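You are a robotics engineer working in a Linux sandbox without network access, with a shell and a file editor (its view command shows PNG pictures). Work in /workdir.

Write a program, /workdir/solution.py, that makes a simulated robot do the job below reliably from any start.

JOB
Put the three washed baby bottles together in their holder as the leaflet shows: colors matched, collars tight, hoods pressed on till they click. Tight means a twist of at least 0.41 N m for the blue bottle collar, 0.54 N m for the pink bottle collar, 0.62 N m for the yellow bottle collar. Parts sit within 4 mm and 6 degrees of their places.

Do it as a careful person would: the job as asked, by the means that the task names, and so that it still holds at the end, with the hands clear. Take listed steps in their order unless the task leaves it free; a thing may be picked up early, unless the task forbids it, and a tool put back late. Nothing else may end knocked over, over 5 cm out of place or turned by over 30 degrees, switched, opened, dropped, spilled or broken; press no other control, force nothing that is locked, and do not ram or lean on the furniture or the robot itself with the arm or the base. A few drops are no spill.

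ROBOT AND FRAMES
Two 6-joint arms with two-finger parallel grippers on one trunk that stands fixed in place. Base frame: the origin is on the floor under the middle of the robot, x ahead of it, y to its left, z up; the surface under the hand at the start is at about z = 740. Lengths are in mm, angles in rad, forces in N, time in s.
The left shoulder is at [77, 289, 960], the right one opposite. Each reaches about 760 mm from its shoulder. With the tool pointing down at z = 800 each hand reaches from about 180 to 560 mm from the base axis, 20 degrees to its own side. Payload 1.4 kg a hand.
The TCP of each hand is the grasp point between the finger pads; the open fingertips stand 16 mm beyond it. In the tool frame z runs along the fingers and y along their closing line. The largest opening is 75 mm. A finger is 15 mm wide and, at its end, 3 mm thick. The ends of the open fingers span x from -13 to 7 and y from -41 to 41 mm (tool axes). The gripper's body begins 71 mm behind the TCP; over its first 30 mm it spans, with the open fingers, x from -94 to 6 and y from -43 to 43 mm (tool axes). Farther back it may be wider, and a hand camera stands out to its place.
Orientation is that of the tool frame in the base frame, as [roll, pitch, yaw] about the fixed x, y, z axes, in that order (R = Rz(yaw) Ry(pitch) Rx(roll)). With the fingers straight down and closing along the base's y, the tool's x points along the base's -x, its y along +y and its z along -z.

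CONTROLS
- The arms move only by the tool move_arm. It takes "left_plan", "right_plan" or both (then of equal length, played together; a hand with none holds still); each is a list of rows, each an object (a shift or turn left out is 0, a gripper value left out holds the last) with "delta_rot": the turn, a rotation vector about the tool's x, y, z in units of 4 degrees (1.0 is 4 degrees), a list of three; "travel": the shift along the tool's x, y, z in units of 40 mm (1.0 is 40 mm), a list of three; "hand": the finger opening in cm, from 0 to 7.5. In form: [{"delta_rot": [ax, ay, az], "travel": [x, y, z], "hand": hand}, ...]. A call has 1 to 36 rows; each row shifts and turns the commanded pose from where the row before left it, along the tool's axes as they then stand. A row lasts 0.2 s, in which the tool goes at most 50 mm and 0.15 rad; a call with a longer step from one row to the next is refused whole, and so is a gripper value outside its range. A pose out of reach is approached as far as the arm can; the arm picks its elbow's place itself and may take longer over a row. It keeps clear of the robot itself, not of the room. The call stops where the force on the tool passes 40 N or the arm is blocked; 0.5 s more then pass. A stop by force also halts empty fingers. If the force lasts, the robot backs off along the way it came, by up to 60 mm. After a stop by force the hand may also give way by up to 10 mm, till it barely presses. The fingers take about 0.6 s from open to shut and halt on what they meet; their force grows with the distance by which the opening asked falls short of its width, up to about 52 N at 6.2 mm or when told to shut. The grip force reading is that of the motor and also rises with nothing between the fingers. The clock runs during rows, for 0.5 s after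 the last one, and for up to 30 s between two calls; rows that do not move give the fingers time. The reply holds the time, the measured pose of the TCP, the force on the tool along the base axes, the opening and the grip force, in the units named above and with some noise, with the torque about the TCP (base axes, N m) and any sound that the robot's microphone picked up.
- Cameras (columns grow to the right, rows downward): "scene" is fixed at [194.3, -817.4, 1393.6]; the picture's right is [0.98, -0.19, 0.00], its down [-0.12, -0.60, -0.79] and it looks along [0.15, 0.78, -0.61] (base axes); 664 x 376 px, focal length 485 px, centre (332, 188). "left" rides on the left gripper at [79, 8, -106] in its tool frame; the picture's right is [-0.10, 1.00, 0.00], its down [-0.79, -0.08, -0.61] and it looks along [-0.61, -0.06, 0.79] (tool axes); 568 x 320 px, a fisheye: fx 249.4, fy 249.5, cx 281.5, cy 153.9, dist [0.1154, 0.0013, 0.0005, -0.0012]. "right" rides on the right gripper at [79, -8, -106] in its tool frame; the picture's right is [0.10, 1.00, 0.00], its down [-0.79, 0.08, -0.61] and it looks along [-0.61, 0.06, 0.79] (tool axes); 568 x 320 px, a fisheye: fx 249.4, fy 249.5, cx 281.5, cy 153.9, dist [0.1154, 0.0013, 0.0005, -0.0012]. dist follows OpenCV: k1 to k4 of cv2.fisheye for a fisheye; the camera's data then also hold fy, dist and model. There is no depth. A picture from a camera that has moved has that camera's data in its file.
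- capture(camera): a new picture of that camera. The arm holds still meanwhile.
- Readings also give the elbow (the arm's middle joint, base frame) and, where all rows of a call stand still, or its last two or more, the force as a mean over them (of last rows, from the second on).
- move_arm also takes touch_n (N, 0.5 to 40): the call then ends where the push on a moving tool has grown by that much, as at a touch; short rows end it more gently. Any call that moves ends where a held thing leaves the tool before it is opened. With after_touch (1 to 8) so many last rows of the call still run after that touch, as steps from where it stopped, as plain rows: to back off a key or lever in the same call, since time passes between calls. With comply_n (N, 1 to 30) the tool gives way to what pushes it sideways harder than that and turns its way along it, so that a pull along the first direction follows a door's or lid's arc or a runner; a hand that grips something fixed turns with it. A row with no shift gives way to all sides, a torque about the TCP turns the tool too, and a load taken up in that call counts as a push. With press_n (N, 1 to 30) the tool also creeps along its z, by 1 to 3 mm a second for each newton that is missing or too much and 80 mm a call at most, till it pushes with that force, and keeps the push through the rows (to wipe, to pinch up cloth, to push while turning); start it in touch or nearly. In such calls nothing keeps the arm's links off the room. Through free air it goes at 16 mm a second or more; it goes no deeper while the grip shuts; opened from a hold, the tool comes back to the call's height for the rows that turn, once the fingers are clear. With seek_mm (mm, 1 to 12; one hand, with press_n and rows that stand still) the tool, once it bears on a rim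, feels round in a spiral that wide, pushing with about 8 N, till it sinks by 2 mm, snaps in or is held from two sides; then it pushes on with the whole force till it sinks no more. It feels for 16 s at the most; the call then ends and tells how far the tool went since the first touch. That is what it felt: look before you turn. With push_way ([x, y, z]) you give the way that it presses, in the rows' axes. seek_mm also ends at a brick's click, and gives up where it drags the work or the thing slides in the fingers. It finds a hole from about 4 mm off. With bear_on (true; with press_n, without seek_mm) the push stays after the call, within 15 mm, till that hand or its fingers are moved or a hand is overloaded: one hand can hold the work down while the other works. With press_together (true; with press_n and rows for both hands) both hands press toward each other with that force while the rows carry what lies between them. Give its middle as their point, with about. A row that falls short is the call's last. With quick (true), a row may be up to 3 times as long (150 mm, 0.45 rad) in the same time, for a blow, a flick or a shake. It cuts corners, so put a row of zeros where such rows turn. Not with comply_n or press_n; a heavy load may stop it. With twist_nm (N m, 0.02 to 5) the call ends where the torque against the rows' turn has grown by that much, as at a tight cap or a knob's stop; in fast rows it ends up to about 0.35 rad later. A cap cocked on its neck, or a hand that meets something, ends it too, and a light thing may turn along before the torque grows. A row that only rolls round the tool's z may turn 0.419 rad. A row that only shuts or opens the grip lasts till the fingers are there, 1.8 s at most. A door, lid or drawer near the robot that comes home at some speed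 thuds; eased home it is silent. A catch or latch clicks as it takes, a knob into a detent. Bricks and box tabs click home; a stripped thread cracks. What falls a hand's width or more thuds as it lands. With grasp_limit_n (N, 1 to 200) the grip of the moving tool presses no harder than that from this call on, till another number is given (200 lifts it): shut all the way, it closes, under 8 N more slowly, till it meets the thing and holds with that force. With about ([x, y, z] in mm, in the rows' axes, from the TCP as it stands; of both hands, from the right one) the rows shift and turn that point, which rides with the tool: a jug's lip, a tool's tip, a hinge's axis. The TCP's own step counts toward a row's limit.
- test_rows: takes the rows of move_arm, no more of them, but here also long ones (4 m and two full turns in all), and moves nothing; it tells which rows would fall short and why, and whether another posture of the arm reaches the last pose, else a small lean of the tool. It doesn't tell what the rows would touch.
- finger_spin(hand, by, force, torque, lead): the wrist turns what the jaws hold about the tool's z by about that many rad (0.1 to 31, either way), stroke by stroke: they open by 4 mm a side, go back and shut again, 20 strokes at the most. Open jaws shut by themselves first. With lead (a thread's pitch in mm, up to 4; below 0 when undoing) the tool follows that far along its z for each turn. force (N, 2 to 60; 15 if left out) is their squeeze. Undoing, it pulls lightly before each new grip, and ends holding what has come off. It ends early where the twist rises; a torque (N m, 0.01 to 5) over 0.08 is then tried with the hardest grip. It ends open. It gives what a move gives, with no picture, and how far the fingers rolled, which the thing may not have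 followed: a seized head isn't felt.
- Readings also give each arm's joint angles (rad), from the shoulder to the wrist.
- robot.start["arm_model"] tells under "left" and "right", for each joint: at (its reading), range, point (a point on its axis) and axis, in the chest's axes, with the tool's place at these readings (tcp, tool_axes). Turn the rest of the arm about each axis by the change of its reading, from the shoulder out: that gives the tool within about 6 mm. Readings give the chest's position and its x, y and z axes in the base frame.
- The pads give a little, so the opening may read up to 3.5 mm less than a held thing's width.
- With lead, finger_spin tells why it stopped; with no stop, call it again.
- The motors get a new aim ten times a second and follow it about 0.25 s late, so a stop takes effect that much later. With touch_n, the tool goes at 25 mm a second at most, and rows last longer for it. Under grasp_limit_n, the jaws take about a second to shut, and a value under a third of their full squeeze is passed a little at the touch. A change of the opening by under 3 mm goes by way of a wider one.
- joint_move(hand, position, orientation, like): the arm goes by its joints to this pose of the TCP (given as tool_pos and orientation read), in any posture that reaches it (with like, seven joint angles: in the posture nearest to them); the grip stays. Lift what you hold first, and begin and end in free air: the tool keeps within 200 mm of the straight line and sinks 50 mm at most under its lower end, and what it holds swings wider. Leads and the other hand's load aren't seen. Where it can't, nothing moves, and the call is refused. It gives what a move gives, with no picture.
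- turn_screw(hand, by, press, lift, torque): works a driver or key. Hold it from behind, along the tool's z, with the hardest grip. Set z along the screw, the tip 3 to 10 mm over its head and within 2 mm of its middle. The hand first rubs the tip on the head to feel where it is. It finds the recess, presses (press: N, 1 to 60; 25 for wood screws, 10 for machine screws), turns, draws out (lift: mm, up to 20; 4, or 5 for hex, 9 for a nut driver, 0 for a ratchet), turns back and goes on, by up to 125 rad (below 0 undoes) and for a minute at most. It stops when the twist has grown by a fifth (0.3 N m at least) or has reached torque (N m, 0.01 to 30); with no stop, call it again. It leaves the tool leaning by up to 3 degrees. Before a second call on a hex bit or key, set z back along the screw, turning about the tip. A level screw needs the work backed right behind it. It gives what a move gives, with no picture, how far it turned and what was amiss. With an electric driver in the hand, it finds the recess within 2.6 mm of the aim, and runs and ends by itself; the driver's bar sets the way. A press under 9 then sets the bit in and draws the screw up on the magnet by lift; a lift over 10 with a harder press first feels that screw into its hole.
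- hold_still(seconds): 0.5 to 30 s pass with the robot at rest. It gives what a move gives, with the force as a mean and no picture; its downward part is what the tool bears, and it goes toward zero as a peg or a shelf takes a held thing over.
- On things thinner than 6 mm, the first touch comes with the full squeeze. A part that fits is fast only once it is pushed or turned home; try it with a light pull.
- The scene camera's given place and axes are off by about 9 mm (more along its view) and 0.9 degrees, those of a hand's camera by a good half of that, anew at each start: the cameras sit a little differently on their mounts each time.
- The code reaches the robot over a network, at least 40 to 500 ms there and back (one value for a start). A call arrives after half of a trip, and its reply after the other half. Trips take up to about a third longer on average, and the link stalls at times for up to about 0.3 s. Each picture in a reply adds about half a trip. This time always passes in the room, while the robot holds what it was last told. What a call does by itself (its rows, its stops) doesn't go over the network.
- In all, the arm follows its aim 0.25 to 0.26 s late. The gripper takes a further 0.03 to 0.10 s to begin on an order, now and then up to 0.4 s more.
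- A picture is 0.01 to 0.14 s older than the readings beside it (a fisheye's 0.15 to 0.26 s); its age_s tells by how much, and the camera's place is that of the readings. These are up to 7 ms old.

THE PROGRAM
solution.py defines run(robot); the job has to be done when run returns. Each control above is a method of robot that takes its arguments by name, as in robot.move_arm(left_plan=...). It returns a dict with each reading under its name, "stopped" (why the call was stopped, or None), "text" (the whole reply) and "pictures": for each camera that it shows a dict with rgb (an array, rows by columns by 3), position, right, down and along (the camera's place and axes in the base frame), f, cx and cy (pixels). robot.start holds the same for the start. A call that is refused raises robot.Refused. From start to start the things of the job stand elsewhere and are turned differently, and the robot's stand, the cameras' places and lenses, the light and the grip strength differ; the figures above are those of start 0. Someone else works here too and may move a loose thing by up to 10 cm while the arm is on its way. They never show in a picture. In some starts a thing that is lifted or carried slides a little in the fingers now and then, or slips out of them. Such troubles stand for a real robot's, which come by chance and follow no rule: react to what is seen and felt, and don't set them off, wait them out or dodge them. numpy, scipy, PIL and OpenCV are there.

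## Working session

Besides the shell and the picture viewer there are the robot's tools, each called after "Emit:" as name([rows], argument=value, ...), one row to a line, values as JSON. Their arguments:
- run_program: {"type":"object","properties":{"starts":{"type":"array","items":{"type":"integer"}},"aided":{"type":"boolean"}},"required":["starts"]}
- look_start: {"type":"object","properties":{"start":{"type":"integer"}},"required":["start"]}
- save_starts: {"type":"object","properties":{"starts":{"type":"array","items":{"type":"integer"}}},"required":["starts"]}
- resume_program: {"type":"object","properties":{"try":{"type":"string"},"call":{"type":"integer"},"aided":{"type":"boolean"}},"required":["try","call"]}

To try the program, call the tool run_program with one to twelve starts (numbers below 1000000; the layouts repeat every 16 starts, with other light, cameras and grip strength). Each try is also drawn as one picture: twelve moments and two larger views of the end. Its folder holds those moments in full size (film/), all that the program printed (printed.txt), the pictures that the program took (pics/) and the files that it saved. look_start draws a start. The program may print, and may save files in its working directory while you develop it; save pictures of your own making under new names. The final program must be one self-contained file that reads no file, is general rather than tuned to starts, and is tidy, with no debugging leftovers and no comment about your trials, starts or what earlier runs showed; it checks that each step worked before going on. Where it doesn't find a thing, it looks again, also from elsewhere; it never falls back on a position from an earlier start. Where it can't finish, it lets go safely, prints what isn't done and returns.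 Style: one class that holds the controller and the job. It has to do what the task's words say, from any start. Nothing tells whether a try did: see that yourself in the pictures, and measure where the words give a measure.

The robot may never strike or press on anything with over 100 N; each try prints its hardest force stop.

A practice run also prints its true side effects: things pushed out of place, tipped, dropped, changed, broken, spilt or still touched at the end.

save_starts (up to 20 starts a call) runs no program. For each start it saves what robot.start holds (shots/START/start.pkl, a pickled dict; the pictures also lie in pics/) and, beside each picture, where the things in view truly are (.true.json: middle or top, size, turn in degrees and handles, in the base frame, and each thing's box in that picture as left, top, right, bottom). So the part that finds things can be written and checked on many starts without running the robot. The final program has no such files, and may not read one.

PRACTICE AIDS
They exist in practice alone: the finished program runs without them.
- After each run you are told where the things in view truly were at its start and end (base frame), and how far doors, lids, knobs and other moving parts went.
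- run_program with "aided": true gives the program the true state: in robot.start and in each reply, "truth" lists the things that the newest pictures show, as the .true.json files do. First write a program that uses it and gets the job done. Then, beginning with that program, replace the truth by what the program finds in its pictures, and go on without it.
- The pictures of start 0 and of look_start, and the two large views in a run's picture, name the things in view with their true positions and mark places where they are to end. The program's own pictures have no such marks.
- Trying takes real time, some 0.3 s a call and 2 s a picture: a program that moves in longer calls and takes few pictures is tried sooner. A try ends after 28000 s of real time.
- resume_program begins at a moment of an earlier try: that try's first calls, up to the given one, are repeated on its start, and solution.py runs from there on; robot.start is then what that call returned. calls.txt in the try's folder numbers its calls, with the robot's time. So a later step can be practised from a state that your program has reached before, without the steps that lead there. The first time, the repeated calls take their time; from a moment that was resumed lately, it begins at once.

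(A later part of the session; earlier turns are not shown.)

Emit:
run_program(starts=[82,83,84,85,86,87,88,89,90,91,92,95])

```text
start 82: the program ran to its end; ended at 1438 s after 586 calls; force stops 0; side effects: none; picture: runs/038_start82/film.png
truly, at the start (base frame, mm): bottle holder middle [627.0, -174.0, 758.0], turned -90.0 degrees; blue baby bottle middle [468.0, -162.0, 792.0], turned 46.0 degrees; bottle vent middle [572.0, -414.0, 789.0], turned -84.0 degrees; bottle nipple middle [649.0, 17.0, 758.0], turned 169.0 degrees; pink baby bottle middle [618.0, 102.0, 792.0], turned -35.0 degrees; bottle vent middle [629.0, -408.0, 789.0], turned -84.0 degrees; bottle nipple middle [420.0, 114.0, 758.0], turned -152.0 degrees; yellow baby bottle middle [462.0, 41.0, 792.0], turned 103.0 degrees; bottle vent middle [687.0, -402.0, 789.0], turned -84.0 degrees; bottle nipple middle [398.0, -424.0, 758.0], turned 144.0 degrees; blue bottle collar middle [381.0, -161.0, 750.0], turned -83.0 degrees; blue bottle hood middle [473.0, -374.0, 764.0], turned -117.0 degrees; pink bottle collar middle [469.0, -42.0, 750.0], turned -81.0 degrees; pink bottle hood middle [467.0, -282.0, 764.0], turned 168.0 degrees; yellow bottle collar middle [375.0, -77.0, 750.0], turned -113.0 degrees; yellow bottle hood middle [395.0, -260.0, 764.0], turned 93.0 degrees
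truly, at the end (base frame, mm): bottle holder middle [625.0, -172.0, 758.0], turned -89.0 degrees; blue baby bottle middle [623.0, -84.0, 798.0], turned 82.0 degrees; bottle nipple middle [624.0, -173.0, 872.0], turned 174.0 degrees; pink baby bottle middle [624.0, -173.0, 798.0], turned -78.0 degrees; bottle nipple middle [622.0, -83.0, 872.0], turned -148.0 degrees; yellow baby bottle middle [626.0, -260.0, 798.0], turned 89.0 degrees; bottle nipple middle [625.0, -260.0, 872.0], turned -173.0 degrees; blue bottle collar middle [623.0, -84.0, 850.0], turned 99.0 degrees; blue bottle hood middle [623.0, -84.0, 878.0], turned -118.0 degrees; pink bottle collar middle [624.0, -173.0, 850.0], turned 52.0 degrees; pink bottle hood middle [624.0, -173.0, 878.0], turned -166.0 degrees; yellow bottle collar middle [626.0, -260.0, 850.0], turned 16.0 degrees; yellow bottle hood middle [626.0, -260.0, 878.0], turned 117.0 degrees; gear top plate middle [378.0, -549.0, 748.0], turned -92.0 degrees; spare window crank middle [472.0, -532.0, 755.0], turned -86.0 degrees; pivot bushing middle [540.0, -483.0, 749.0], turned -90.0 degrees
All three bottles are put together.

start 83: the program ran to its end; ended at 1137 s after 535 calls; force stops 0; side effects: none; picture: runs/038_start83/film.png
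truly, at the start (base frame, mm): bottle holder middle [468.0, -93.0, 758.0], turned -92.0 degrees; blue baby bottle middle [401.0, 215.0, 792.0], turned -62.0 degrees; bottle vent middle [419.0, -342.0, 789.0], turned -68.0 degrees; bottle nipple middle [243.0, 82.0, 758.0], turned 42.0 degrees; pink baby bottle middle [552.0, 96.0, 792.0], turned -116.0 degrees; bottle vent middle [472.0, -320.0, 789.0], turned -68.0 degrees; bottle nipple middle [589.0, -65.0, 758.0], turned 43.0 degrees; yellow baby bottle middle [458.0, 118.0, 792.0], turned 59.0 degrees; bottle vent middle [526.0, -298.0, 789.0], turned -68.0 degrees; bottle nipple middle [269.0, 14.0, 758.0], turned 159.0 degrees; blue bottle collar middle [383.0, -24.0, 750.0], turned -94.0 degrees; blue bottle hood middle [305.0, -332.0, 764.0], turned 2.0 degrees; pink bottle collar middle [335.0, 117.0, 750.0], turned -122.0 degrees; pink bottle hood middle [366.0, -161.0, 764.0], turned -108.0 degrees; yellow bottle collar middle [289.0, -53.0, 750.0], turned -104.0 degrees; yellow bottle hood middle [276.0, -205.0, 764.0], turned 0.0 degrees
truly, at the end (base frame, mm): bottle holder middle [469.0, -93.0, 758.0], turned -92.0 degrees; blue baby bottle middle [471.0, -5.0, 798.0], turned -158.0 degrees; bottle nipple middle [468.0, -94.0, 872.0], turned 24.0 degrees; pink baby bottle middle [468.0, -93.0, 798.0], turned 149.0 degrees; bottle nipple middle [466.0, -181.0, 872.0], turned -7.0 degrees; yellow baby bottle middle [466.0, -181.0, 798.0], turned 40.0 degrees; bottle nipple middle [471.0, -6.0, 872.0], turned 115.0 degrees; blue bottle collar middle [471.0, -5.0, 850.0], turned -12.0 degrees; blue bottle hood middle [471.0, -5.0, 878.0], turned 93.0 degrees; pink bottle collar middle [468.0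, -93.0, 850.0], turned -1.0 degrees; pink bottle hood middle [468.0, -93.0, 878.0], turned -82.0 degrees; yellow bottle collar middle [466.0, -181.0, 850.0], turned 26.0 degrees; yellow bottle hood middle [466.0, -181.0, 878.0], turned -32.0 degrees; cartridge nut middle [335.0, 385.0, 752.0], turned -90.0 degrees; gear top plate middle [278.0, -499.0, 748.0], turned -92.0 degrees; tap dome middle [360.0, 305.0, 762.0], turned -90.0 degrees
All three bottles are put together.

start 84: the program ran to its end; ended at 1073 s after 491 calls; force stops 0; side effects: none; picture: runs/038_start84/film.png
truly, at the start (base frame, mm): bottle holder middle [462.0, 209.0, 758.0], turned -98.0 degrees; blue baby bottle middle [570.0, 129.0, 792.0], turned -171.0 degrees; bottle vent middle [398.0, -108.0, 789.0], turned -87.0 degrees; bottle nipple middle [252.0, 233.0, 758.0], turned -119.0 degrees; pink baby bottle middle [641.0, 351.0, 792.0], turned -179.0 degrees; bottle vent middle [456.0, -105.0, 789.0], turned -87.0 degrees; bottle nipple middle [297.0, 337.0, 758.0], turned 75.0 degrees; yellow baby bottle middle [358.0, 251.0, 792.0], turned -87.0 degrees; bottle vent middle [514.0, -101.0, 789.0], turned -87.0 degrees; bottle nipple middle [243.0, 92.0, 758.0], turned -13.0 degrees; blue bottle collar middle [315.0, 43.0, 750.0], turned -95.0 degrees; blue bottle hood middle [282.0, -54.0, 764.0], turned 65.0 degrees; pink bottle collar middle [355.0, 160.0, 750.0], turned -88.0 degrees; pink bottle hood middle [425.0, 22.0, 764.0], turned -52.0 degrees; yellow bottle collar middle [269.0, 163.0, 750.0], turned -78.0 degrees; yellow bottle hood middle [572.0, 16.0, 764.0], turned -32.0 degrees
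truly, at the end (base frame, mm): bottle holder middle [461.0, 208.0, 758.0], turned -98.0 degrees; blue baby bottle middle [474.0, 295.0, 798.0], turned 106.0 degrees; pink baby bottle middle [461.0, 208.0, 798.0], turned 6.0 degrees; yellow baby bottle middle [448.0, 122.0, 798.0], turned -157.0 degrees; blue bottle collar middle [474.0, 295.0, 850.0], turned 13.0 degrees; blue bottle hood middle [474.0, 295.0, 878.0], turned 131.0 degrees; pink bottle collar middle [461.0, 208.0, 850.0], turned -6.0 degrees; pink bottle hood middle [461.0, 208.0, 878.0], turned -116.0 degrees; yellow bottle collar middle [448.0, 122.0, 850.0], turned 99.0 degrees; yellow bottle hood middle [448.0, 122.0, 878.0], turned -44.0 degrees; tap dome middle [360.0, 455.0, 762.0], turned -90.0 degrees; gear top plate middle [278.0, -349.0, 748.0], turned -92.0 degrees; crank cap middle [375.0, -417.0, 746.0], turned -90.0 degrees; thumb nut middle [375.0, -474.0, 747.0], turned -90.0 degrees; gear cover middle [278.0, -549.0, 752.0], turned -90.0 degrees; cartridge nut middle [335.0, 535.0, 752.0], turned -90.0 degrees
Trying again: the pink collar is not where it was.
All three bottles are put together.

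start 85: the program ran to its end; ended at 1278 s after 566 calls; force stops 0; side effects: none; picture: runs/038_start85/film.png
truly, at the start (base frame, mm): bottle holder middle [557.0, -4.0, 758.0], turned -85.0 degrees; blue baby bottle middle [399.0, 276.0, 792.0], turned 142.0 degrees; bottle vent middle [470.0, -251.0, 789.0], turned -88.0 degrees; bottle nipple middle [277.0, -12.0, 758.0], turned 4.0 degrees; pink baby bottle middle [633.0, 256.0, 792.0], turned -93.0 degrees; bottle vent middle [528.0, -250.0, 789.0], turned -88.0 degrees; bottle nipple middle [455.0, 62.0, 758.0], turned -2.0 degrees; yellow baby bottle middle [507.0, 260.0, 792.0], turned 18.0 degrees; bottle vent middle [586.0, -248.0, 789.0], turned -88.0 degrees; bottle nipple middle [534.0, 179.0, 758.0], turned -176.0 degrees; blue bottle collar middle [396.0, -26.0, 750.0], turned -90.0 degrees; blue bottle hood middle [372.0, -238.0, 764.0], turned 100.0 degrees; pink bottle collar middle [441.0, 152.0, 750.0], turned -109.0 degrees; pink bottle hood middle [426.0, -101.0, 764.0], turned 40.0 degrees; yellow bottle collar middle [364.0, 186.0, 750.0], turned -71.0 degrees; yellow bottle hood middle [284.0, -137.0, 764.0], turned 94.0 degrees
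truly, at the end (base frame, mm): bottle holder middle [556.0, -5.0, 758.0], turned -85.0 degrees; blue baby bottle middle [548.0, 83.0, 798.0], turned 59.0 degrees; pink baby bottle middle [556.0, -4.0, 798.0], turned -143.0 degrees; yellow baby bottle middle [564.0, -92.0, 798.0], turned -5.0 degrees; blue bottle collar middle [548.0, 83.0, 850.0], turned 37.0 degrees; blue bottle hood middle [548.0, 83.0, 878.0], turned 119.0 degrees; pink bottle collar middle [556.0, -4.0, 850.0], turned 81.0 degrees; pink bottle hood middle [556.0, -4.0, 878.0], turned 56.0 degrees; yellow bottle collar middle [564.0, -92.0, 850.0], turned 90.0 degrees; yellow bottle hood middle [564.0, -92.0, 878.0], turned 56.0 degrees; gear top plate middle [328.0, -399.0, 748.0], turned -92.0 degrees; tap dome middle [410.0, 405.0, 762.0], turned -90.0 degrees; cartridge nut middle [385.0, 485.0, 752.0], turned -90.0 degrees; spare window crank middle [422.0, -382.0, 755.0], turned -86.0 degrees; crank cap middle [425.0, -467.0, 746.0], turned -90.0 degrees; gear cover middle [328.0, -599.0, 752.0], turned -90.0 degrees
All three bottles are put together.

start 86: the program ran to its end; ended at 1468 s after 678 calls; force stops 0; side effects: none; picture: runs/038_start86/film.png
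truly, at the start (base frame, mm): bottle holder middle [612.0, 44.0, 758.0], turned -85.0 degrees; blue baby bottle middle [486.0, 132.0, 792.0], turned -53.0 degrees; bottle vent middle [508.0, -312.0, 789.0], turned -92.0 degrees; bottle nipple middle [751.0, 194.0, 758.0], turned 42.0 degrees; pink baby bottle middle [529.0, 218.0, 792.0], turned -91.0 degrees; bottle vent middle [566.0, -313.0, 789.0], turned -92.0 degrees; bottle nipple middle [478.0, -9.0, 758.0], turned -154.0 degrees; yellow baby bottle middle [357.0, 218.0, 792.0], turned -141.0 degrees; bottle vent middle [624.0, -315.0, 789.0], turned -92.0 degrees; bottle nipple middle [326.0, -48.0, 758.0], turned 176.0 degrees; blue bottle collar middle [364.0, -122.0, 750.0], turned -87.0 degrees; blue bottle hood middle [589.0, -185.0, 764.0], turned 131.0 degrees; pink bottle collar middle [361.0, 112.0, 750.0], turned -76.0 degrees; pink bottle hood middle [507.0, -173.0, 764.0], turned -75.0 degrees; yellow bottle collar middle [374.0, 40.0, 750.0], turned -89.0 degrees; yellow bottle hood middle [484.0, -90.0, 764.0], turned -78.0 degrees
truly, at the end (base frame, mm): bottle holder middle [611.0, 44.0, 758.0], turned -85.0 degrees; blue baby bottle middle [604.0, 132.0, 798.0], turned -127.0 degrees; pink baby bottle middle [611.0, 44.0, 798.0], turned -25.0 degrees; yellow baby bottle middle [618.0, -44.0, 798.0], turned -161.0 degrees; blue bottle collar middle [604.0, 132.0, 850.0], turned 53.0 degrees; blue bottle hood middle [604.0, 132.0, 878.0], turned -179.0 degrees; pink bottle collar middle [611.0, 44.0, 850.0], turned -172.0 degrees; pink bottle hood middle [611.0, 44.0, 878.0], turned -37.0 degrees; yellow bottle collar middle [618.0, -44.0, 850.0], turned 72.0 degrees; yellow bottle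 hood middle [618.0, -44.0, 878.0], turned -47.0 degrees; gear top plate middle [378.0, -449.0, 748.0], turned -92.0 degrees; cartridge nut middle [435.0, 435.0, 752.0], turned -90.0 degrees; tap dome middle [460.0, 355.0, 762.0], turned -90.0 degrees; spare window crank middle [472.0, -432.0, 755.0], turned -86.0 degrees; crank cap middle [475.0, -517.0, 746.0], turned -90.0 degrees; gear cover middle [378.0, -649.0, 752.0], turned -90.0 degrees
Trying again: the amber nipple is not where it was.
All three bottles are put together.

start 87: the program ran to its end; ended at 1409 s after 549 calls; force stops 0; side effects: none; picture: runs/038_start87/film.png
truly, at the start (base frame, mm): bottle holder middle [503.0, -38.0, 758.0], turned 99.0 degrees; blue baby bottle middle [399.0, 317.0, 792.0], turned 98.0 degrees; bottle vent middle [440.0, -250.0, 789.0], turned -92.0 degrees; bottle nipple middle [364.0, -62.0, 758.0], turned -10.0 degrees; pink baby bottle middle [494.0, 179.0, 792.0], turned -98.0 degrees; bottle vent middle [498.0, -253.0, 789.0], turned -92.0 degrees; bottle nipple middle [408.0, 59.0, 758.0], turned -84.0 degrees; yellow baby bottle middle [366.0, 141.0, 792.0], turned -3.0 degrees; bottle vent middle [556.0, -255.0, 789.0], turned -92.0 degrees; bottle nipple middle [499.0, 249.0, 758.0], turned -152.0 degrees; blue bottle collar middle [259.0, -18.0, 750.0], turned -63.0 degrees; blue bottle hood middle [351.0, -225.0, 764.0], turned 120.0 degrees; pink bottle collar middle [261.0, 163.0, 750.0], turned -93.0 degrees; pink bottle hood middle [390.0, -143.0, 764.0], turned 82.0 degrees; yellow bottle collar middle [321.0, 56.0, 750.0], turned -92.0 degrees; yellow bottle hood middle [269.0, -141.0, 764.0], turned -101.0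 degrees
truly, at the end (base frame, mm): bottle holder middle [505.0, -38.0, 758.0], turned 99.0 degrees; blue baby bottle middle [490.0, 48.0, 798.0], turned 16.0 degrees; pink baby bottle middle [504.0, -38.0, 798.0], turned -148.0 degrees; yellow baby bottle middle [518.0, -125.0, 798.0], turned 1.0 degrees; blue bottle collar middle [490.0, 48.0, 850.0], turned 77.0 degrees; blue bottle hood middle [490.0, 48.0, 878.0], turned 134.0 degrees; pink bottle collar middle [504.0, -38.0, 850.0], turned 74.0 degrees; pink bottle hood middle [504.0, -38.0, 878.0], turned 99.0 degrees; yellow bottle collar middle [518.0, -125.0, 850.0], turned 53.0 degrees; yellow bottle hood middle [518.0, -125.0, 878.0], turned -133.0 degrees; gear top plate middle [278.0, -399.0, 748.0], turned -92.0 degrees; spare window crank middle [372.0, -382.0, 755.0], turned -86.0 degrees; crank cap middle [375.0, -467.0, 746.0], turned -90.0 degrees; thumb nut middle [375.0, -524.0, 747.0], turned -90.0 degrees; pivot bushing middle [440.0, -389.0, 749.0], turned -90.0 degrees; gear cover middle [278.0, -599.0, 752.0], turned -90.0 degrees
All three bottles are put together.

start 88: the program ran to its end; ended at 1081 s after 430 calls; force stops 0; side effects: none; picture: runs/038_start88/film.png
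truly, at the start (base frame, mm): bottle holder middle [600.0, -86.0, 758.0], turned -90.0 degrees; blue baby bottle middle [633.0, 95.0, 792.0], turned 88.0 degrees; bottle vent middle [533.0, -363.0, 789.0], turned -90.0 degrees; bottle nipple middle [509.0, 67.0, 758.0], turned -1.0 degrees; pink baby bottle middle [400.0, 166.0, 792.0], turned -62.0 degrees; bottle vent middle [591.0, -363.0, 789.0], turned -90.0 degrees; bottle nipple middle [680.0, -27.0, 758.0], turned -69.0 degrees; yellow baby bottle middle [557.0, 176.0, 792.0], turned -32.0 degrees; bottle vent middle [649.0, -362.0, 789.0], turned -90.0 degrees; bottle nipple middle [438.0, -266.0, 758.0], turned 17.0 degrees; blue bottle collar middle [380.0, -92.0, 750.0], turned -97.0 degrees; blue bottle hood middle [361.0, -313.0, 764.0], turned -163.0 degrees; pink bottle collar middle [432.0, 69.0, 750.0], turned -89.0 degrees; pink bottle hood middle [493.0, -149.0, 764.0], turned -170.0 degrees; yellow bottle collar middle [364.0, -6.0, 750.0], turned -94.0 degrees; yellow bottle hood middle [481.0, -43.0, 764.0], turned 24.0 degrees
truly, at the end (base frame, mm): bottle holder middle [602.0, -86.0, 758.0], turned -90.0 degrees; blue baby bottle middle [601.0, 3.0, 798.0], turned 31.0 degrees; bottle nipple middle [602.0, -175.0, 872.0], turned -21.0 degrees; pink baby bottle middle [526.0, -160.0, 766.0], turned -23.0 degrees; bottle vent middle [602.0, 4.0, 826.0], turned -55.0 degrees; bottle nipple middle [497.0, -229.0, 764.0], turned -23.0 degrees; yellow baby bottle middle [602.0, -175.0, 798.0], turned -44.0 degrees; bottle nipple middle [601.0, 4.0, 872.0], turned 50.0 degrees; blue bottle collar middle [380.0, -92.0, 750.0], turned -97.0 degrees; blue bottle hood middle [361.0, -313.0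, 764.0], turned -163.0 degrees; pink bottle collar middle [506.0, -208.0, 765.0], turned 157.0 degrees; pink bottle hood middle [478.0, -143.0, 764.0], turned -170.0 degrees; yellow bottle collar middle [602.0, -175.0, 850.0], turned 56.0 degrees; yellow bottle hood middle [481.0, -43.0, 764.0], turned 24.0 degrees; gear top plate middle [378.0, -499.0, 748.0], turned -92.0 degrees; cartridge nut middle [435.0, 385.0, 752.0], turned -90.0 degrees
Trying again: the amber nipple is not where it was.
Trying again: stopped in row 9 (right hand): the held thing left the tool.
Stopped: not found: pink bottle.
Not done: bottle of the pink bottle, vent of the pink bottle, nipple of the pink bottle, collar of the blue bottle, collar of the pink bottle, hood of the blue bottle, hood of the pink bottle, hood of the yellow bottle.

start 89: the program ran to its end; ended at 1762 s after 677 calls; force stops 0; side effects: none; picture: runs/038_start89/film.png
truly, at the start (base frame, mm): bottle holder middle [558.0, 81.0, 758.0], turned -56.0 degrees; blue baby bottle middle [720.0, 320.0, 792.0], turned 180.0 degrees; bottle vent middle [531.0, -200.0, 789.0], turned -94.0 degrees; bottle nipple middle [352.0, -42.0, 758.0], turned -82.0 degrees; pink baby bottle middle [640.0, 260.0, 792.0], turned 29.0 degrees; bottle vent middle [589.0, -204.0, 789.0], turned -94.0 degrees; bottle nipple middle [468.0, -217.0, 758.0], turned 174.0 degrees; yellow baby bottle middle [536.0, 273.0, 792.0], turned 43.0 degrees; bottle vent middle [647.0, -208.0, 789.0], turned -94.0 degrees; bottle nipple middle [405.0, 183.0, 758.0], turned -166.0 degrees; blue bottle collar middle [363.0, 21.0, 750.0], turned -101.0 degrees; blue bottle hood middle [382.0, -122.0, 764.0], turned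 83.0 degrees; pink bottle collar middle [423.0, 315.0, 750.0], turned -93.0 degrees; pink bottle hood middle [485.0, -107.0, 764.0], turned 150.0 degrees; yellow bottle collar middle [409.0, 97.0, 750.0], turned -89.0 degrees; yellow bottle hood middle [390.0, -212.0, 764.0], turned 58.0 degrees
truly, at the end (base frame, mm): bottle holder middle [559.0, 80.0, 758.0], turned -57.0 degrees; blue baby bottle middle [510.0, 154.0, 798.0], turned -173.0 degrees; pink baby bottle middle [558.0, 80.0, 798.0], turned 12.0 degrees; yellow baby bottle middle [606.0, 5.0, 798.0], turned 50.0 degrees; blue bottle collar middle [510.0, 154.0, 850.0], turned 115.0 degrees; blue bottle hood middle [510.0, 154.0, 878.0], turned 118.0 degrees; pink bottle collar middle [558.0, 80.0, 850.0], turned 58.0 degrees; pink bottle hood middle [558.0, 80.0, 878.0], turned 162.0 degrees; yellow bottle collar middle [606.0, 5.0, 850.0], turned 95.0 degrees; yellow bottle hood middle [606.0, 5.0, 878.0], turned 89.0 degrees; gear top plate middle [378.0, -349.0, 748.0], turned -92.0 degrees; gear cover middle [378.0, -549.0, 752.0], turned -90.0 degrees; tap dome middle [460.0, 455.0, 762.0], turned -90.0 degrees; cartridge nut middle [435.0, 535.0, 752.0], turned -90.0 degrees; crank cap middle [475.0, -417.0, 746.0], turned -90.0 degrees; thumb nut middle [475.0, -474.0, 747.0], turned -90.0 degrees
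Trying again: the yellow collar is not where it was.
All three bottles are put together.

start 90: the program ran to its end; ended at 1315 s after 558 calls; force stops 0; side effects: none; picture: runs/038_start90/film.png
truly, at the start (base frame, mm): bottle holder middle [536.0, -20.0, 758.0], turned -86.0 degrees; blue baby bottle middle [523.0, 243.0, 792.0], turned -80.0 degrees; bottle vent middle [498.0, -235.0, 789.0], turned -76.0 degrees; bottle nipple middle [406.0, 105.0, 758.0], turned 111.0 degrees; pink baby bottle middle [609.0, 211.0, 792.0], turned -45.0 degrees; bottle vent middle [554.0, -221.0, 789.0], turned -76.0 degrees; bottle nipple middle [627.0, -42.0, 758.0], turned 145.0 degrees; yellow baby bottle middle [398.0, 198.0, 792.0], turned 99.0 degrees; bottle vent middle [611.0, -207.0, 789.0], turned -76.0 degrees; bottle nipple middle [446.0, 39.0, 758.0], turned 152.0 degrees; blue bottle collar middle [347.0, -49.0, 750.0], turned -89.0 degrees; blue bottle hood middle [377.0, -205.0, 764.0], turned -67.0 degrees; pink bottle collar middle [331.0, 112.0, 750.0], turned -65.0 degrees; pink bottle hood middle [414.0, -91.0, 764.0], turned 90.0 degrees; yellow bottle collar middle [350.0, 21.0, 750.0], turned -75.0 degrees; yellow bottle hood middle [286.0, -132.0, 764.0], turned 20.0 degrees
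truly, at the end (base frame, mm): bottle holder middle [537.0, -19.0, 758.0], turned -85.0 degrees; blue baby bottle middle [529.0, 68.0, 798.0], turned -164.0 degrees; pink baby bottle middle [536.0, -19.0, 798.0], turned -162.0 degrees; yellow baby bottle middle [543.0, -107.0, 798.0], turned 89.0 degrees; blue bottle collar middle [529.0, 68.0, 850.0], turned 41.0 degrees; blue bottle hood middle [529.0, 68.0, 878.0], turned -35.0 degrees; pink bottle collar middle [536.0, -19.0, 850.0], turned -19.0 degrees; pink bottle hood middle [536.0, -19.0, 878.0], turned 90.0 degrees; yellow bottle collar middle [543.0, -107.0, 850.0], turned 72.0 degrees; yellow bottle hood middle [543.0, -107.0, 878.0], turned -3.0 degrees; gear top plate middle [328.0, -449.0, 748.0], turned -92.0 degrees; cartridge nut middle [385.0, 435.0, 752.0], turned -90.0 degrees; tap dome middle [410.0, 355.0, 762.0], turned -90.0 degrees; spare window crank middle [422.0, -432.0, 755.0], turned -86.0 degrees; crank cap middle [425.0, -517.0, 746.0], turned -90.0 degrees; pivot bushing middle [490.0, -439.0, 749.0], turned -90.0 degrees
Trying again: the amber nipple is not where it was.
All three bottles are put together.

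start 91: the program ran to its end; ended at 1479 s after 634 calls; force stops 0; side effects: none; picture: runs/038_start91/film.png
truly, at the start (base frame, mm): bottle holder middle [588.0, 72.0, 758.0], turned -100.0 degrees; blue baby bottle middle [468.0, 224.0, 792.0], turned -83.0 degrees; bottle vent middle [517.0, -144.0, 789.0], turned -100.0 degrees; bottle nipple middle [462.0, 104.0, 758.0], turned -45.0 degrees; pink baby bottle middle [610.0, 274.0, 792.0], turned 135.0 degrees; bottle vent middle [574.0, -155.0, 789.0], turned -100.0 degrees; bottle nipple middle [397.0, -86.0, 758.0], turned -13.0 degrees; yellow baby bottle middle [378.0, 317.0, 792.0], turned -128.0 degrees; bottle vent middle [631.0, -165.0, 789.0], turned -100.0 degrees; bottle nipple middle [307.0, 155.0, 758.0], turned 35.0 degrees; blue bottle collar middle [304.0, -18.0, 750.0], turned -70.0 degrees; blue bottle hood middle [436.0, -227.0, 764.0], turned -83.0 degrees; pink bottle collar middle [359.0, 225.0, 750.0], turned -92.0 degrees; pink bottle hood middle [439.0, 21.0, 764.0], turned 151.0 degrees; yellow bottle collar middle [365.0, 88.0, 750.0], turned -93.0 degrees; yellow bottle hood middle [316.0, -178.0, 764.0], turned 148.0 degrees
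truly, at the end (base frame, mm): bottle holder middle [589.0, 72.0, 758.0], turned -100.0 degrees; blue baby bottle middle [604.0, 159.0, 798.0], turned -30.0 degrees; pink baby bottle middle [588.0, 72.0, 798.0], turned -134.0 degrees; yellow baby bottle middle [572.0, -14.0, 798.0], turned -105.0 degrees; blue bottle collar middle [604.0, 159.0, 850.0], turned -167.0 degrees; blue bottle hood middle [604.0, 159.0, 878.0], turned -67.0 degrees; pink bottle collar middle [588.0, 72.0, 850.0], turned 136.0 degrees; pink bottle hood middle [588.0, 72.0, 878.0], turned -174.0 degrees; yellow bottle collar middle [572.0, -14.0, 850.0], turned 116.0 degrees; yellow bottle hood middle [572.0, -14.0, 878.0], turned 178.0 degrees; tap dome middle [410.0, 455.0, 762.0], turned -90.0 degrees; gear top plate middle [328.0, -349.0, 748.0], turned -92.0 degrees; gear cover middle [328.0, -549.0, 752.0], turned -90.0 degrees; cartridge nut middle [385.0, 535.0, 752.0], turned -90.0 degrees; crank cap middle [425.0, -417.0, 746.0], turned -90.0 degrees; thumb nut middle [425.0, -474.0, 747.0], turned -90.0 degrees
Trying again: the pink hood is not where it was.
All three bottles are put together.

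start 92: the program ran to its end; ended at 1246 s after 540 calls; force stops 0; side effects: none; picture: runs/038_start92/film.png
truly, at the start (base frame, mm): bottle holder middle [530.0, -72.0, 758.0], turned -89.0 degrees; blue baby bottle middle [430.0, 149.0, 792.0], turned -177.0 degrees; bottle vent middle [497.0, -285.0, 789.0], turned -100.0 degrees; bottle nipple middle [256.0, -30.0, 758.0], turned 150.0 degrees; pink baby bottle middle [593.0, 186.0, 792.0], turned 47.0 degrees; bottle vent middle [554.0, -295.0, 789.0], turned -100.0 degrees; bottle nipple middle [623.0, 56.0, 758.0], turned 5.0 degrees; yellow baby bottle middle [340.0, 218.0, 792.0], turned -163.0 degrees; bottle vent middle [611.0, -306.0, 789.0], turned -100.0 degrees; bottle nipple middle [300.0, -220.0, 758.0], turned -31.0 degrees; blue bottle collar middle [391.0, -92.0, 750.0], turned -115.0 degrees; blue bottle hood middle [409.0, -274.0, 764.0], turned -175.0 degrees; pink bottle collar middle [434.0, 59.0, 750.0], turned -60.0 degrees; pink bottle hood middle [409.0, -181.0, 764.0], turned -122.0 degrees; yellow bottle collar middle [306.0, 50.0, 750.0], turned -105.0 degrees; yellow bottle hood middle [513.0, 132.0, 764.0], turned -92.0 degrees
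truly, at the end (base frame, mm): bottle holder middle [531.0, -71.0, 758.0], turned -89.0 degrees; blue baby bottle middle [529.0, 16.0, 798.0], turned -180.0 degrees; bottle nipple middle [532.0, -70.0, 872.0], turned -3.0 degrees; pink baby bottle middle [532.0, -71.0, 798.0], turned -108.0 degrees; bottle nipple middle [532.0, -160.0, 872.0], turned -52.0 degrees; yellow baby bottle middle [532.0, -160.0, 798.0], turned 66.0 degrees; bottle nipple middle [529.0, 17.0, 872.0], turned 23.0 degrees; blue bottle collar middle [529.0, 16.0, 850.0], turned 37.0 degrees; blue bottle hood middle [529.0, 16.0, 878.0], turned 167.0 degrees; pink bottle collar middle [532.0, -71.0, 850.0], turned -46.0 degrees; pink bottle hood middle [532.0, -71.0, 878.0], turned -98.0 degrees; yellow bottle collar middle [532.0, -160.0, 850.0], turned -62.0 degrees; yellow bottle hood middle [532.0, -160.0, 878.0], turned -111.0 degrees; gear top plate middle [328.0, -449.0, 748.0], turned -92.0 degrees; cartridge nut middle [385.0, 435.0, 752.0], turned -90.0 degrees; tap dome middle [410.0, 355.0, 762.0], turned -90.0 degrees
Trying again: the blue collar is not where it was.
All three bottles are put together.

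start 95: the program ran to its end; ended at 1405 s after 665 calls; force stops 0; side effects: none; picture: runs/038_start95/film.png
truly, at the start (base frame, mm): bottle holder middle [625.0, 20.0, 758.0], turned -80.0 degrees; blue baby bottle middle [470.0, 79.0, 792.0], turned 175.0 degrees; bottle vent middle [481.0, -169.0, 789.0], turned -93.0 degrees; bottle nipple middle [427.0, 276.0, 758.0], turned 30.0 degrees; pink baby bottle middle [596.0, 221.0, 792.0], turned 13.0 degrees; bottle vent middle [539.0, -172.0, 789.0], turned -93.0 degrees; bottle nipple middle [493.0, 270.0, 758.0], turned 100.0 degrees; yellow baby bottle middle [513.0, 201.0, 792.0], turned -155.0 degrees; bottle vent middle [597.0, -174.0, 789.0], turned -93.0 degrees; bottle nipple middle [454.0, -6.0, 758.0], turned 16.0 degrees; blue bottle collar middle [358.0, -17.0, 750.0], turned -104.0 degrees; blue bottle hood middle [399.0, -205.0, 764.0], turned 170.0 degrees; pink bottle collar middle [429.0, 191.0, 750.0], turned -103.0 degrees; pink bottle hood middle [481.0, -81.0, 764.0], turned -102.0 degrees; yellow bottle collar middle [356.0, 107.0, 750.0], turned -86.0 degrees; yellow bottle hood middle [351.0, -116.0, 764.0], turned -148.0 degrees
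truly, at the end (base frame, mm): bottle holder middle [625.0, 19.0, 758.0], turned -80.0 degrees; blue baby bottle middle [608.0, 105.0, 798.0], turned -166.0 degrees; pink baby bottle middle [624.0, 19.0, 798.0], turned 85.0 degrees; yellow baby bottle middle [639.0, -68.0, 798.0], turned 129.0 degrees; blue bottle collar middle [608.0, 105.0, 850.0], turned 114.0 degrees; blue bottle hood middle [608.0, 105.0, 878.0], turned 176.0 degrees; pink bottle collar middle [624.0, 19.0, 850.0], turned 80.0 degrees; pink bottle hood middle [624.0, 19.0, 878.0], turned -52.0 degrees; yellow bottle collar middle [639.0, -68.0, 850.0], turned 50.0 degrees; yellow bottle hood middle [639.0, -68.0, 878.0], turned -159.0 degrees; gear top plate middle [378.0, -399.0, 748.0], turned -92.0 degrees; tap dome middle [460.0, 405.0, 762.0], turned -90.0 degrees; cartridge nut middle [435.0, 485.0, 752.0], turned -90.0 degrees; gear cover middle [378.0, -599.0, 752.0], turned -90.0 degrees; spare window crank middle [472.0, -382.0, 755.0], turned -86.0 degrees; crank cap middle [475.0, -467.0, 746.0], turned -90.0 degrees
All three bottles are put together.
```

```bash
cd /workdir; tail -45 runs/038_start88/calls.txt | cut -c1-260; ls runs/038_start88/pics | tail -70 | grep png | tr '\n' ' '
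```

```text
386 930.4 s capture
387 942.7 s move_arm
388 948.2 s move_arm
389 948.5 s capture
390 953.1 s move_arm
391 953.4 s capture
392 958.3 s move_arm
393 958.6 s capture
394 964.0 s move_arm
395 964.3 s capture
396 968.5 s move_arm
397 968.8 s capture
398 973.9 s move_arm
399 974.2 s capture
400 978.8 s move_arm
401 979.1 s capture
402 983.5 s move_arm
403 983.8 s capture
404 988.5 s move_arm
405 988.8 s capture
406 996.1 s move_arm
407 996.4 s capture
408 1000.2 s move_arm
409 1005.8 s move_arm
410 1006.0 s capture
411 1010.9 s move_arm
412 1011.2 s capture
413 1016.0 s move_arm
414 1016.4 s capture
415 1021.8 s move_arm
416 1022.1 s capture
417 1026.4 s move_arm
418 1026.7 s capture
419 1031.7 s move_arm
420 1032.0 s capture
421 1036.7 s move_arm
422 1037.0 s capture
423 1038.2 s joint_move
424 1042.5 s move_arm
425 1042.8 s capture
426 1047.4 s move_arm
427 1047.7 s capture
428 1055.0 s move_arm
429 1055.3 s capture
430 1081.3 s move_arm
377_right.png 379_right.png 383_right.png 386_right.png 388_right.png 392_right.png 397_right.png 403_right.png 407_right.png 412_right.png 418_right.png 420_right.png 428_right.png 430_right.png 432_right.png 436_left.png 438_left.png 440_left.png 442_left.png 444_left.png 446_left.png 448_left.png 450_left.png 452_left.png 455_left.png 458_right.png 460_right.png 462_right.png 464_right.png 466_right.png 468_right.png 470_right.png 473_right.png 475_right.png 478_right.png 
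```

View /workdir/runs/038_start88/film.png

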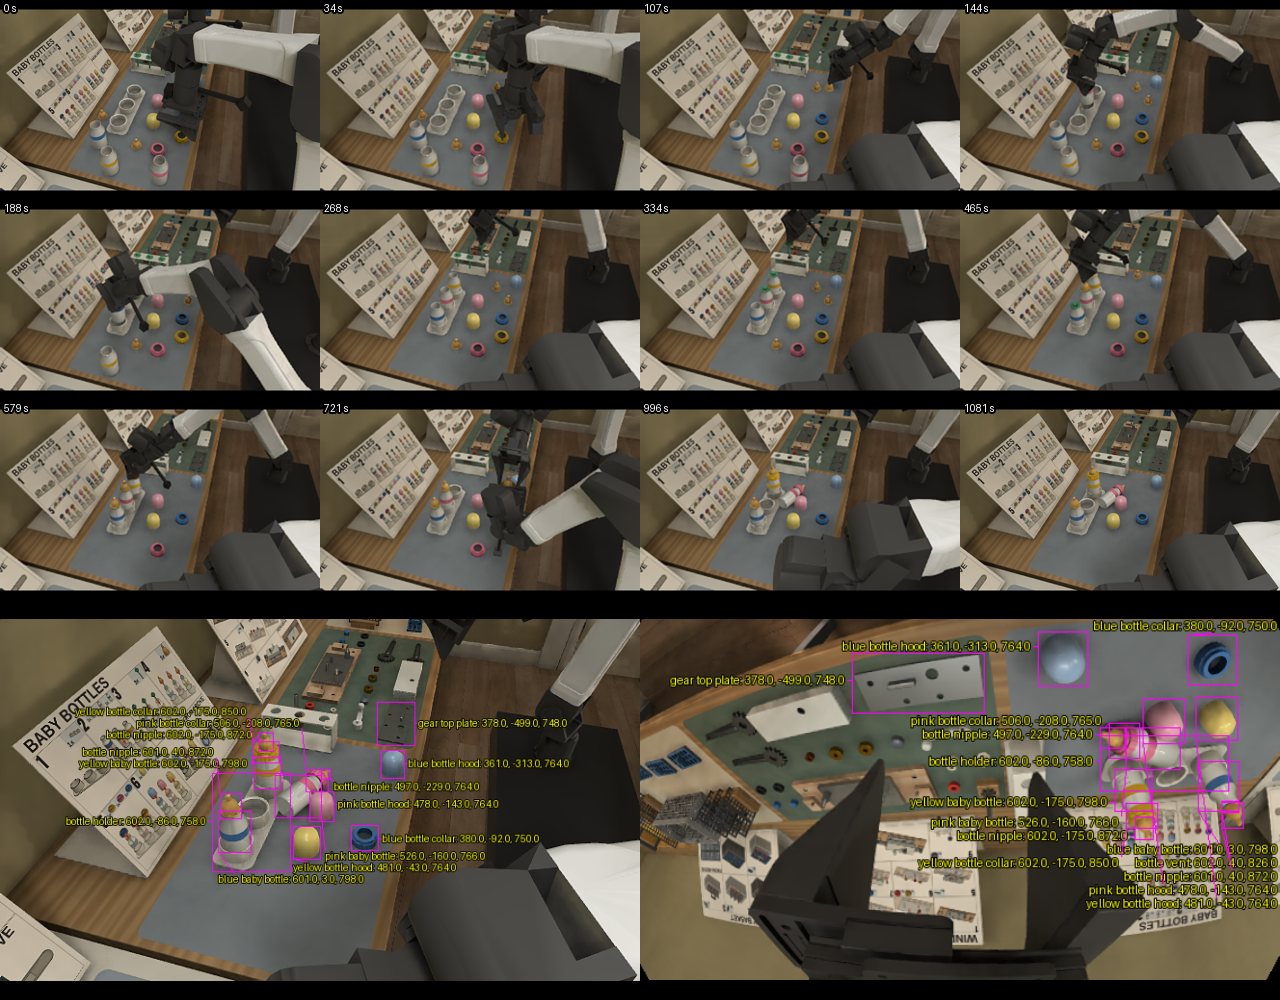

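```bash
cd /workdir; sed -n 362,388p runs/038_start88/calls.txt; python - <<'EOF'
import cv2,numpy as np
d='/workdir/runs/038_start88/pics/'
ims=[cv2.imread(d+n)[::-1,::-1] for n in ('412_right.png','418_right.png','420_right.png','428_right.png','430_right.png','432_right.png')]
cv2.imwrite('/workdir/view/a.png',np.vstack([np.hstack(ims[:3]),np.hstack(ims[3:])]))
EOF
cat src/c_motion.py; grep -n "capture\|move_arm" runs/036_start20006/calls.txt | tail -75 | head -30
```

```text
362 867.8 s capture
363 869.8 s move_arm
364 871.9 s move_arm
365 877.6 s move_arm
366 881.8 s move_arm
367 882.1 s capture
368 884.3 s move_arm
369 886.2 s move_arm
370 891.8 s move_arm
371 896.0 s move_arm
372 896.4 s capture
373 898.8 s move_arm
374 899.1 s capture
375 901.6 s move_arm
376 902.6 s joint_move
377 905.3 s move_arm
378 906.3 s joint_move
379 908.3 s move_arm
380 909.9 s move_arm
381 918.0 s move_arm
382 918.3 s capture
383 923.8 s move_arm
384 924.1 s capture
385 930.1 s move_arm
386 930.4 s capture
387 942.7 s move_arm
388 948.2 s move_arm
    # ---------------------------------------------------------------- motion

    def read(self, arm, name):
        return np.array(self.reading[f"{arm.name}_{name}"])

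    def read_pose(self, hand):
        axes = Rotation.from_euler("xyz", self.reading[f"{hand}_orientation"]).as_matrix()
        return frame(axes, self.reading[f"{hand}_tool_pos"])

    def listen(self, reply):
        self.clicks += any(sound in str(reply.get("heard")) for sound in ("snap", "click"))
        return reply

    def take_reading(self, reply):
        self.reading = self.listen(reply)
        for arm in self.arms.values():
            q = self.joints(arm, self.read_pose(arm.name))
            arm.play = np.clip(arm.play + (q - arm.q) / GEAR_PLAY, -1, 1)
            arm.q = q

    def rows_to(self, arm, steps):
        """The rows that lead through commanded poses; a number among them sets the opening."""
        rows = []
        for step in steps:
            if np.isscalar(step):
                rows.append({"hand": step / 10})
                continue
            shift, spin = step[:3, 3] - arm.aim[:3, 3], rotvec(arm.aim[:3, :3].T @ step[:3, :3])
            count = int(max(norm(shift) / 49, norm(spin) / 0.148)) + 1
            for i in range(count):
                axes = arm.aim[:3, :3] @ rot(spin * i / count)
                rows.append({"travel": (shift @ axes / count / 40).tolist(),
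                             "delta_rot": (np.degrees(spin) / count / 4).tolist()})
            arm.aim = step
        return rows

    def send(self, aims):
        """Plays a list of commanded poses and openings for each hand."""
        plans = {hand: self.rows_to(self.arms[hand], steps) for hand, steps in aims.items()}
        length = max(map(len, plans.values()))
        for hand in plans:
            self.arms[hand].calls += 1
        for first in range(0, length, 36):
            self.take_reading(self.robot.move_arm(**{
                f"{hand}_plan": (rows + [{"travel": [0, 0, 0]}] * (length - len(rows)))[first:first + 36]
                for hand, rows in plans.items()}))
            trouble = self.reading["stopped"] or next((key for key in self.reading if "out of reach" in key), None)
            if trouble:
                for hand in plans:
                    self.arms[hand].aim = self.read_pose(hand)
                    self.start_afresh(self.arms[hand])
                raise Mishap(trouble.split(";")[0])

    def start_afresh(self, arm):
        """Commands the hand to stay where it is; rows only add to the commanded pose, which drifts with each call."""
        aim = self.slack(arm)
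        with suppress(self.robot.Refused):
            self.take_reading(self.robot.joint_move(
                hand=arm.name, position=aim[:3, 3].tolist(), like=self.read(arm, "joint angles").tolist(),
                orientation=Rotation.from_matrix(aim[:3, :3]).as_euler("xyz").tolist()))
            arm.aim, arm.calls = aim, 0

    def command(self, arm, q, way=0, strain=0):
        """The commanded pose that holds the joints at q, or brings them there from the given way."""
        loads = self.loads(arm, q)
        q = q + way * (FRICTION + FRICTION_BY_LOAD * abs(loads)) - DROOP * loads + strain
        return self.chain(arm, np.r_[q[:2], max(q[2], STRAIGHT_ELBOW + 0.14), q[3:]])[0]

    def aims_along(self, arm, stations):
        """Commanded poses that take the tool through true poses in spite of friction and gear play."""
        gear = self.mean[arm.errors[18:24]]
        links, way, aims = arm.q + gear * arm.play, np.zeros(6), []
        for pose, push in stations:
            change = self.solve(arm, pose) - links
            tool, points, lines = self.chain(arm, links)
            by_joint = np.cross(lines, tool[:3, 3] - points).T
            idle = change * (abs(change) < [0, 0, 0, 0.005, 0.005, 0.005])
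            change += np.r_[np.linalg.solve(by_joint[:, :3], by_joint @ idle), 0, 0, 0] - idle
            moves = abs(change) > 0.0005
            links, way = links + change * moves, np.where(moves, np.sign(change), way)
            aims.append(self.command(arm, links - gear * np.where(way, way, arm.play), way,
                                     -push * by_joint[2] / 1000 / STIFFNESS))
        return aims

    def paced(self, arm, path):
        """The path after its first pose, slowed where the links would not keep up with the motors."""
        offsets = [self.joints(arm, pose) - self.solve(arm, pose) for pose in path]
        counts = np.minimum(abs(np.diff(offsets, axis=0)).max(1) // 0.012 + 1, 12)
        return [blend(a, b, share) for a, b, count in zip(path, path[1:], counts)
                for share in np.arange(1, count + 1) / count]

    def stations(self, arm, stages, step, turn):
        """A true pose and a downward push for each row; a stage is a pose, or a number that sets the push."""
        pose, push, rows = self.tool(arm), 0.0, []
        for stage in stages:
            if np.isscalar(stage):
                ramp = np.linspace(push, stage, int(abs(stage - push) / 5) + 2)
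                rows, push = rows + [(pose, each) for each in np.r_[push, ramp]], stage
            else:
                leg = self.paced(arm, [pose] + between(pose, stage, step, turn))
                rows, pose = rows + [(each, push) for each in leg], stage
        return rows

    def move_hands(self, goals, step=40.0, turn=0.13, opening=None):
        """Takes each hand through its stages, after setting the opening if one is given."""
        aims, endings = {}, {}
        for hand, stages in goals.items():
            arm = self.arms[hand]
            stations = self.stations(arm, stages, step, turn)
            steps = self.aims_along(arm, stations)
            aims[hand] = [self.slack(arm), opening] * (opening is not None) + steps + steps[-1:] * (2 + (step > 20))
            endings[hand] = self.solve(arm, stations[-1][0]) - self.solve(arm, stations[-3:][0][0])
        self.send(aims)
        for hand, last in endings.items():
            self.arms[hand].play = np.where(abs(last) > 0.01, np.sign(last), self.arms[hand].play)

    def move(self, arm, *stages, **manner):
        self.move_hands({arm.name: stages}, **manner)

    def settle(self, arm, goal):
        for _ in range(2):
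            if norm((self.tool(arm) - goal)[:3, 3] * [1, 1, 0.8]) > 1.9:
                self.move(arm, goal, step=6)

    def slack(self, arm):
        """The commanded pose at which the hand stays where it is and presses on nothing."""
        return self.command(arm, arm.q)

    def grip(self, arm, opening):
        self.send({arm.name: [self.slack(arm), opening]})
        return float(self.read(arm, "gripper_width"))

    def let_go(self, arm):
        arm.gripped = None
        self.send({arm.name: [self.slack(arm)] * 3 + [arm.opening]})

554:554 1279.1 s move_arm
555:555 1280.4 s move_arm
556:556 1282.2 s move_arm
557:557 1286.6 s move_arm
558:558 1289.7 s move_arm
559:559 1289.9 s capture
560:560 1292.2 s move_arm
561:561 1296.5 s move_arm
562:562 1299.2 s move_arm
563:563 1299.5 s capture
564:564 1301.8 s move_arm
565:565 1306.1 s move_arm
566:566 1308.8 s move_arm
567:567 1309.0 s capture
568:568 1311.3 s move_arm
569:569 1315.7 s move_arm
570:570 1318.5 s move_arm
571:571 1318.7 s capture
572:572 1321.0 s move_arm
573:573 1325.3 s move_arm
574:574 1328.0 s move_arm
575:575 1328.3 s capture
576:576 1330.8 s move_arm
577:577 1331.0 s capture
578:578 1334.1 s move_arm
580:580 1336.9 s move_arm
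581:581 1338.5 s move_arm
582:582 1345.7 s move_arm
583:583 1345.9 s capture
584:584 1351.4 s move_arm
```

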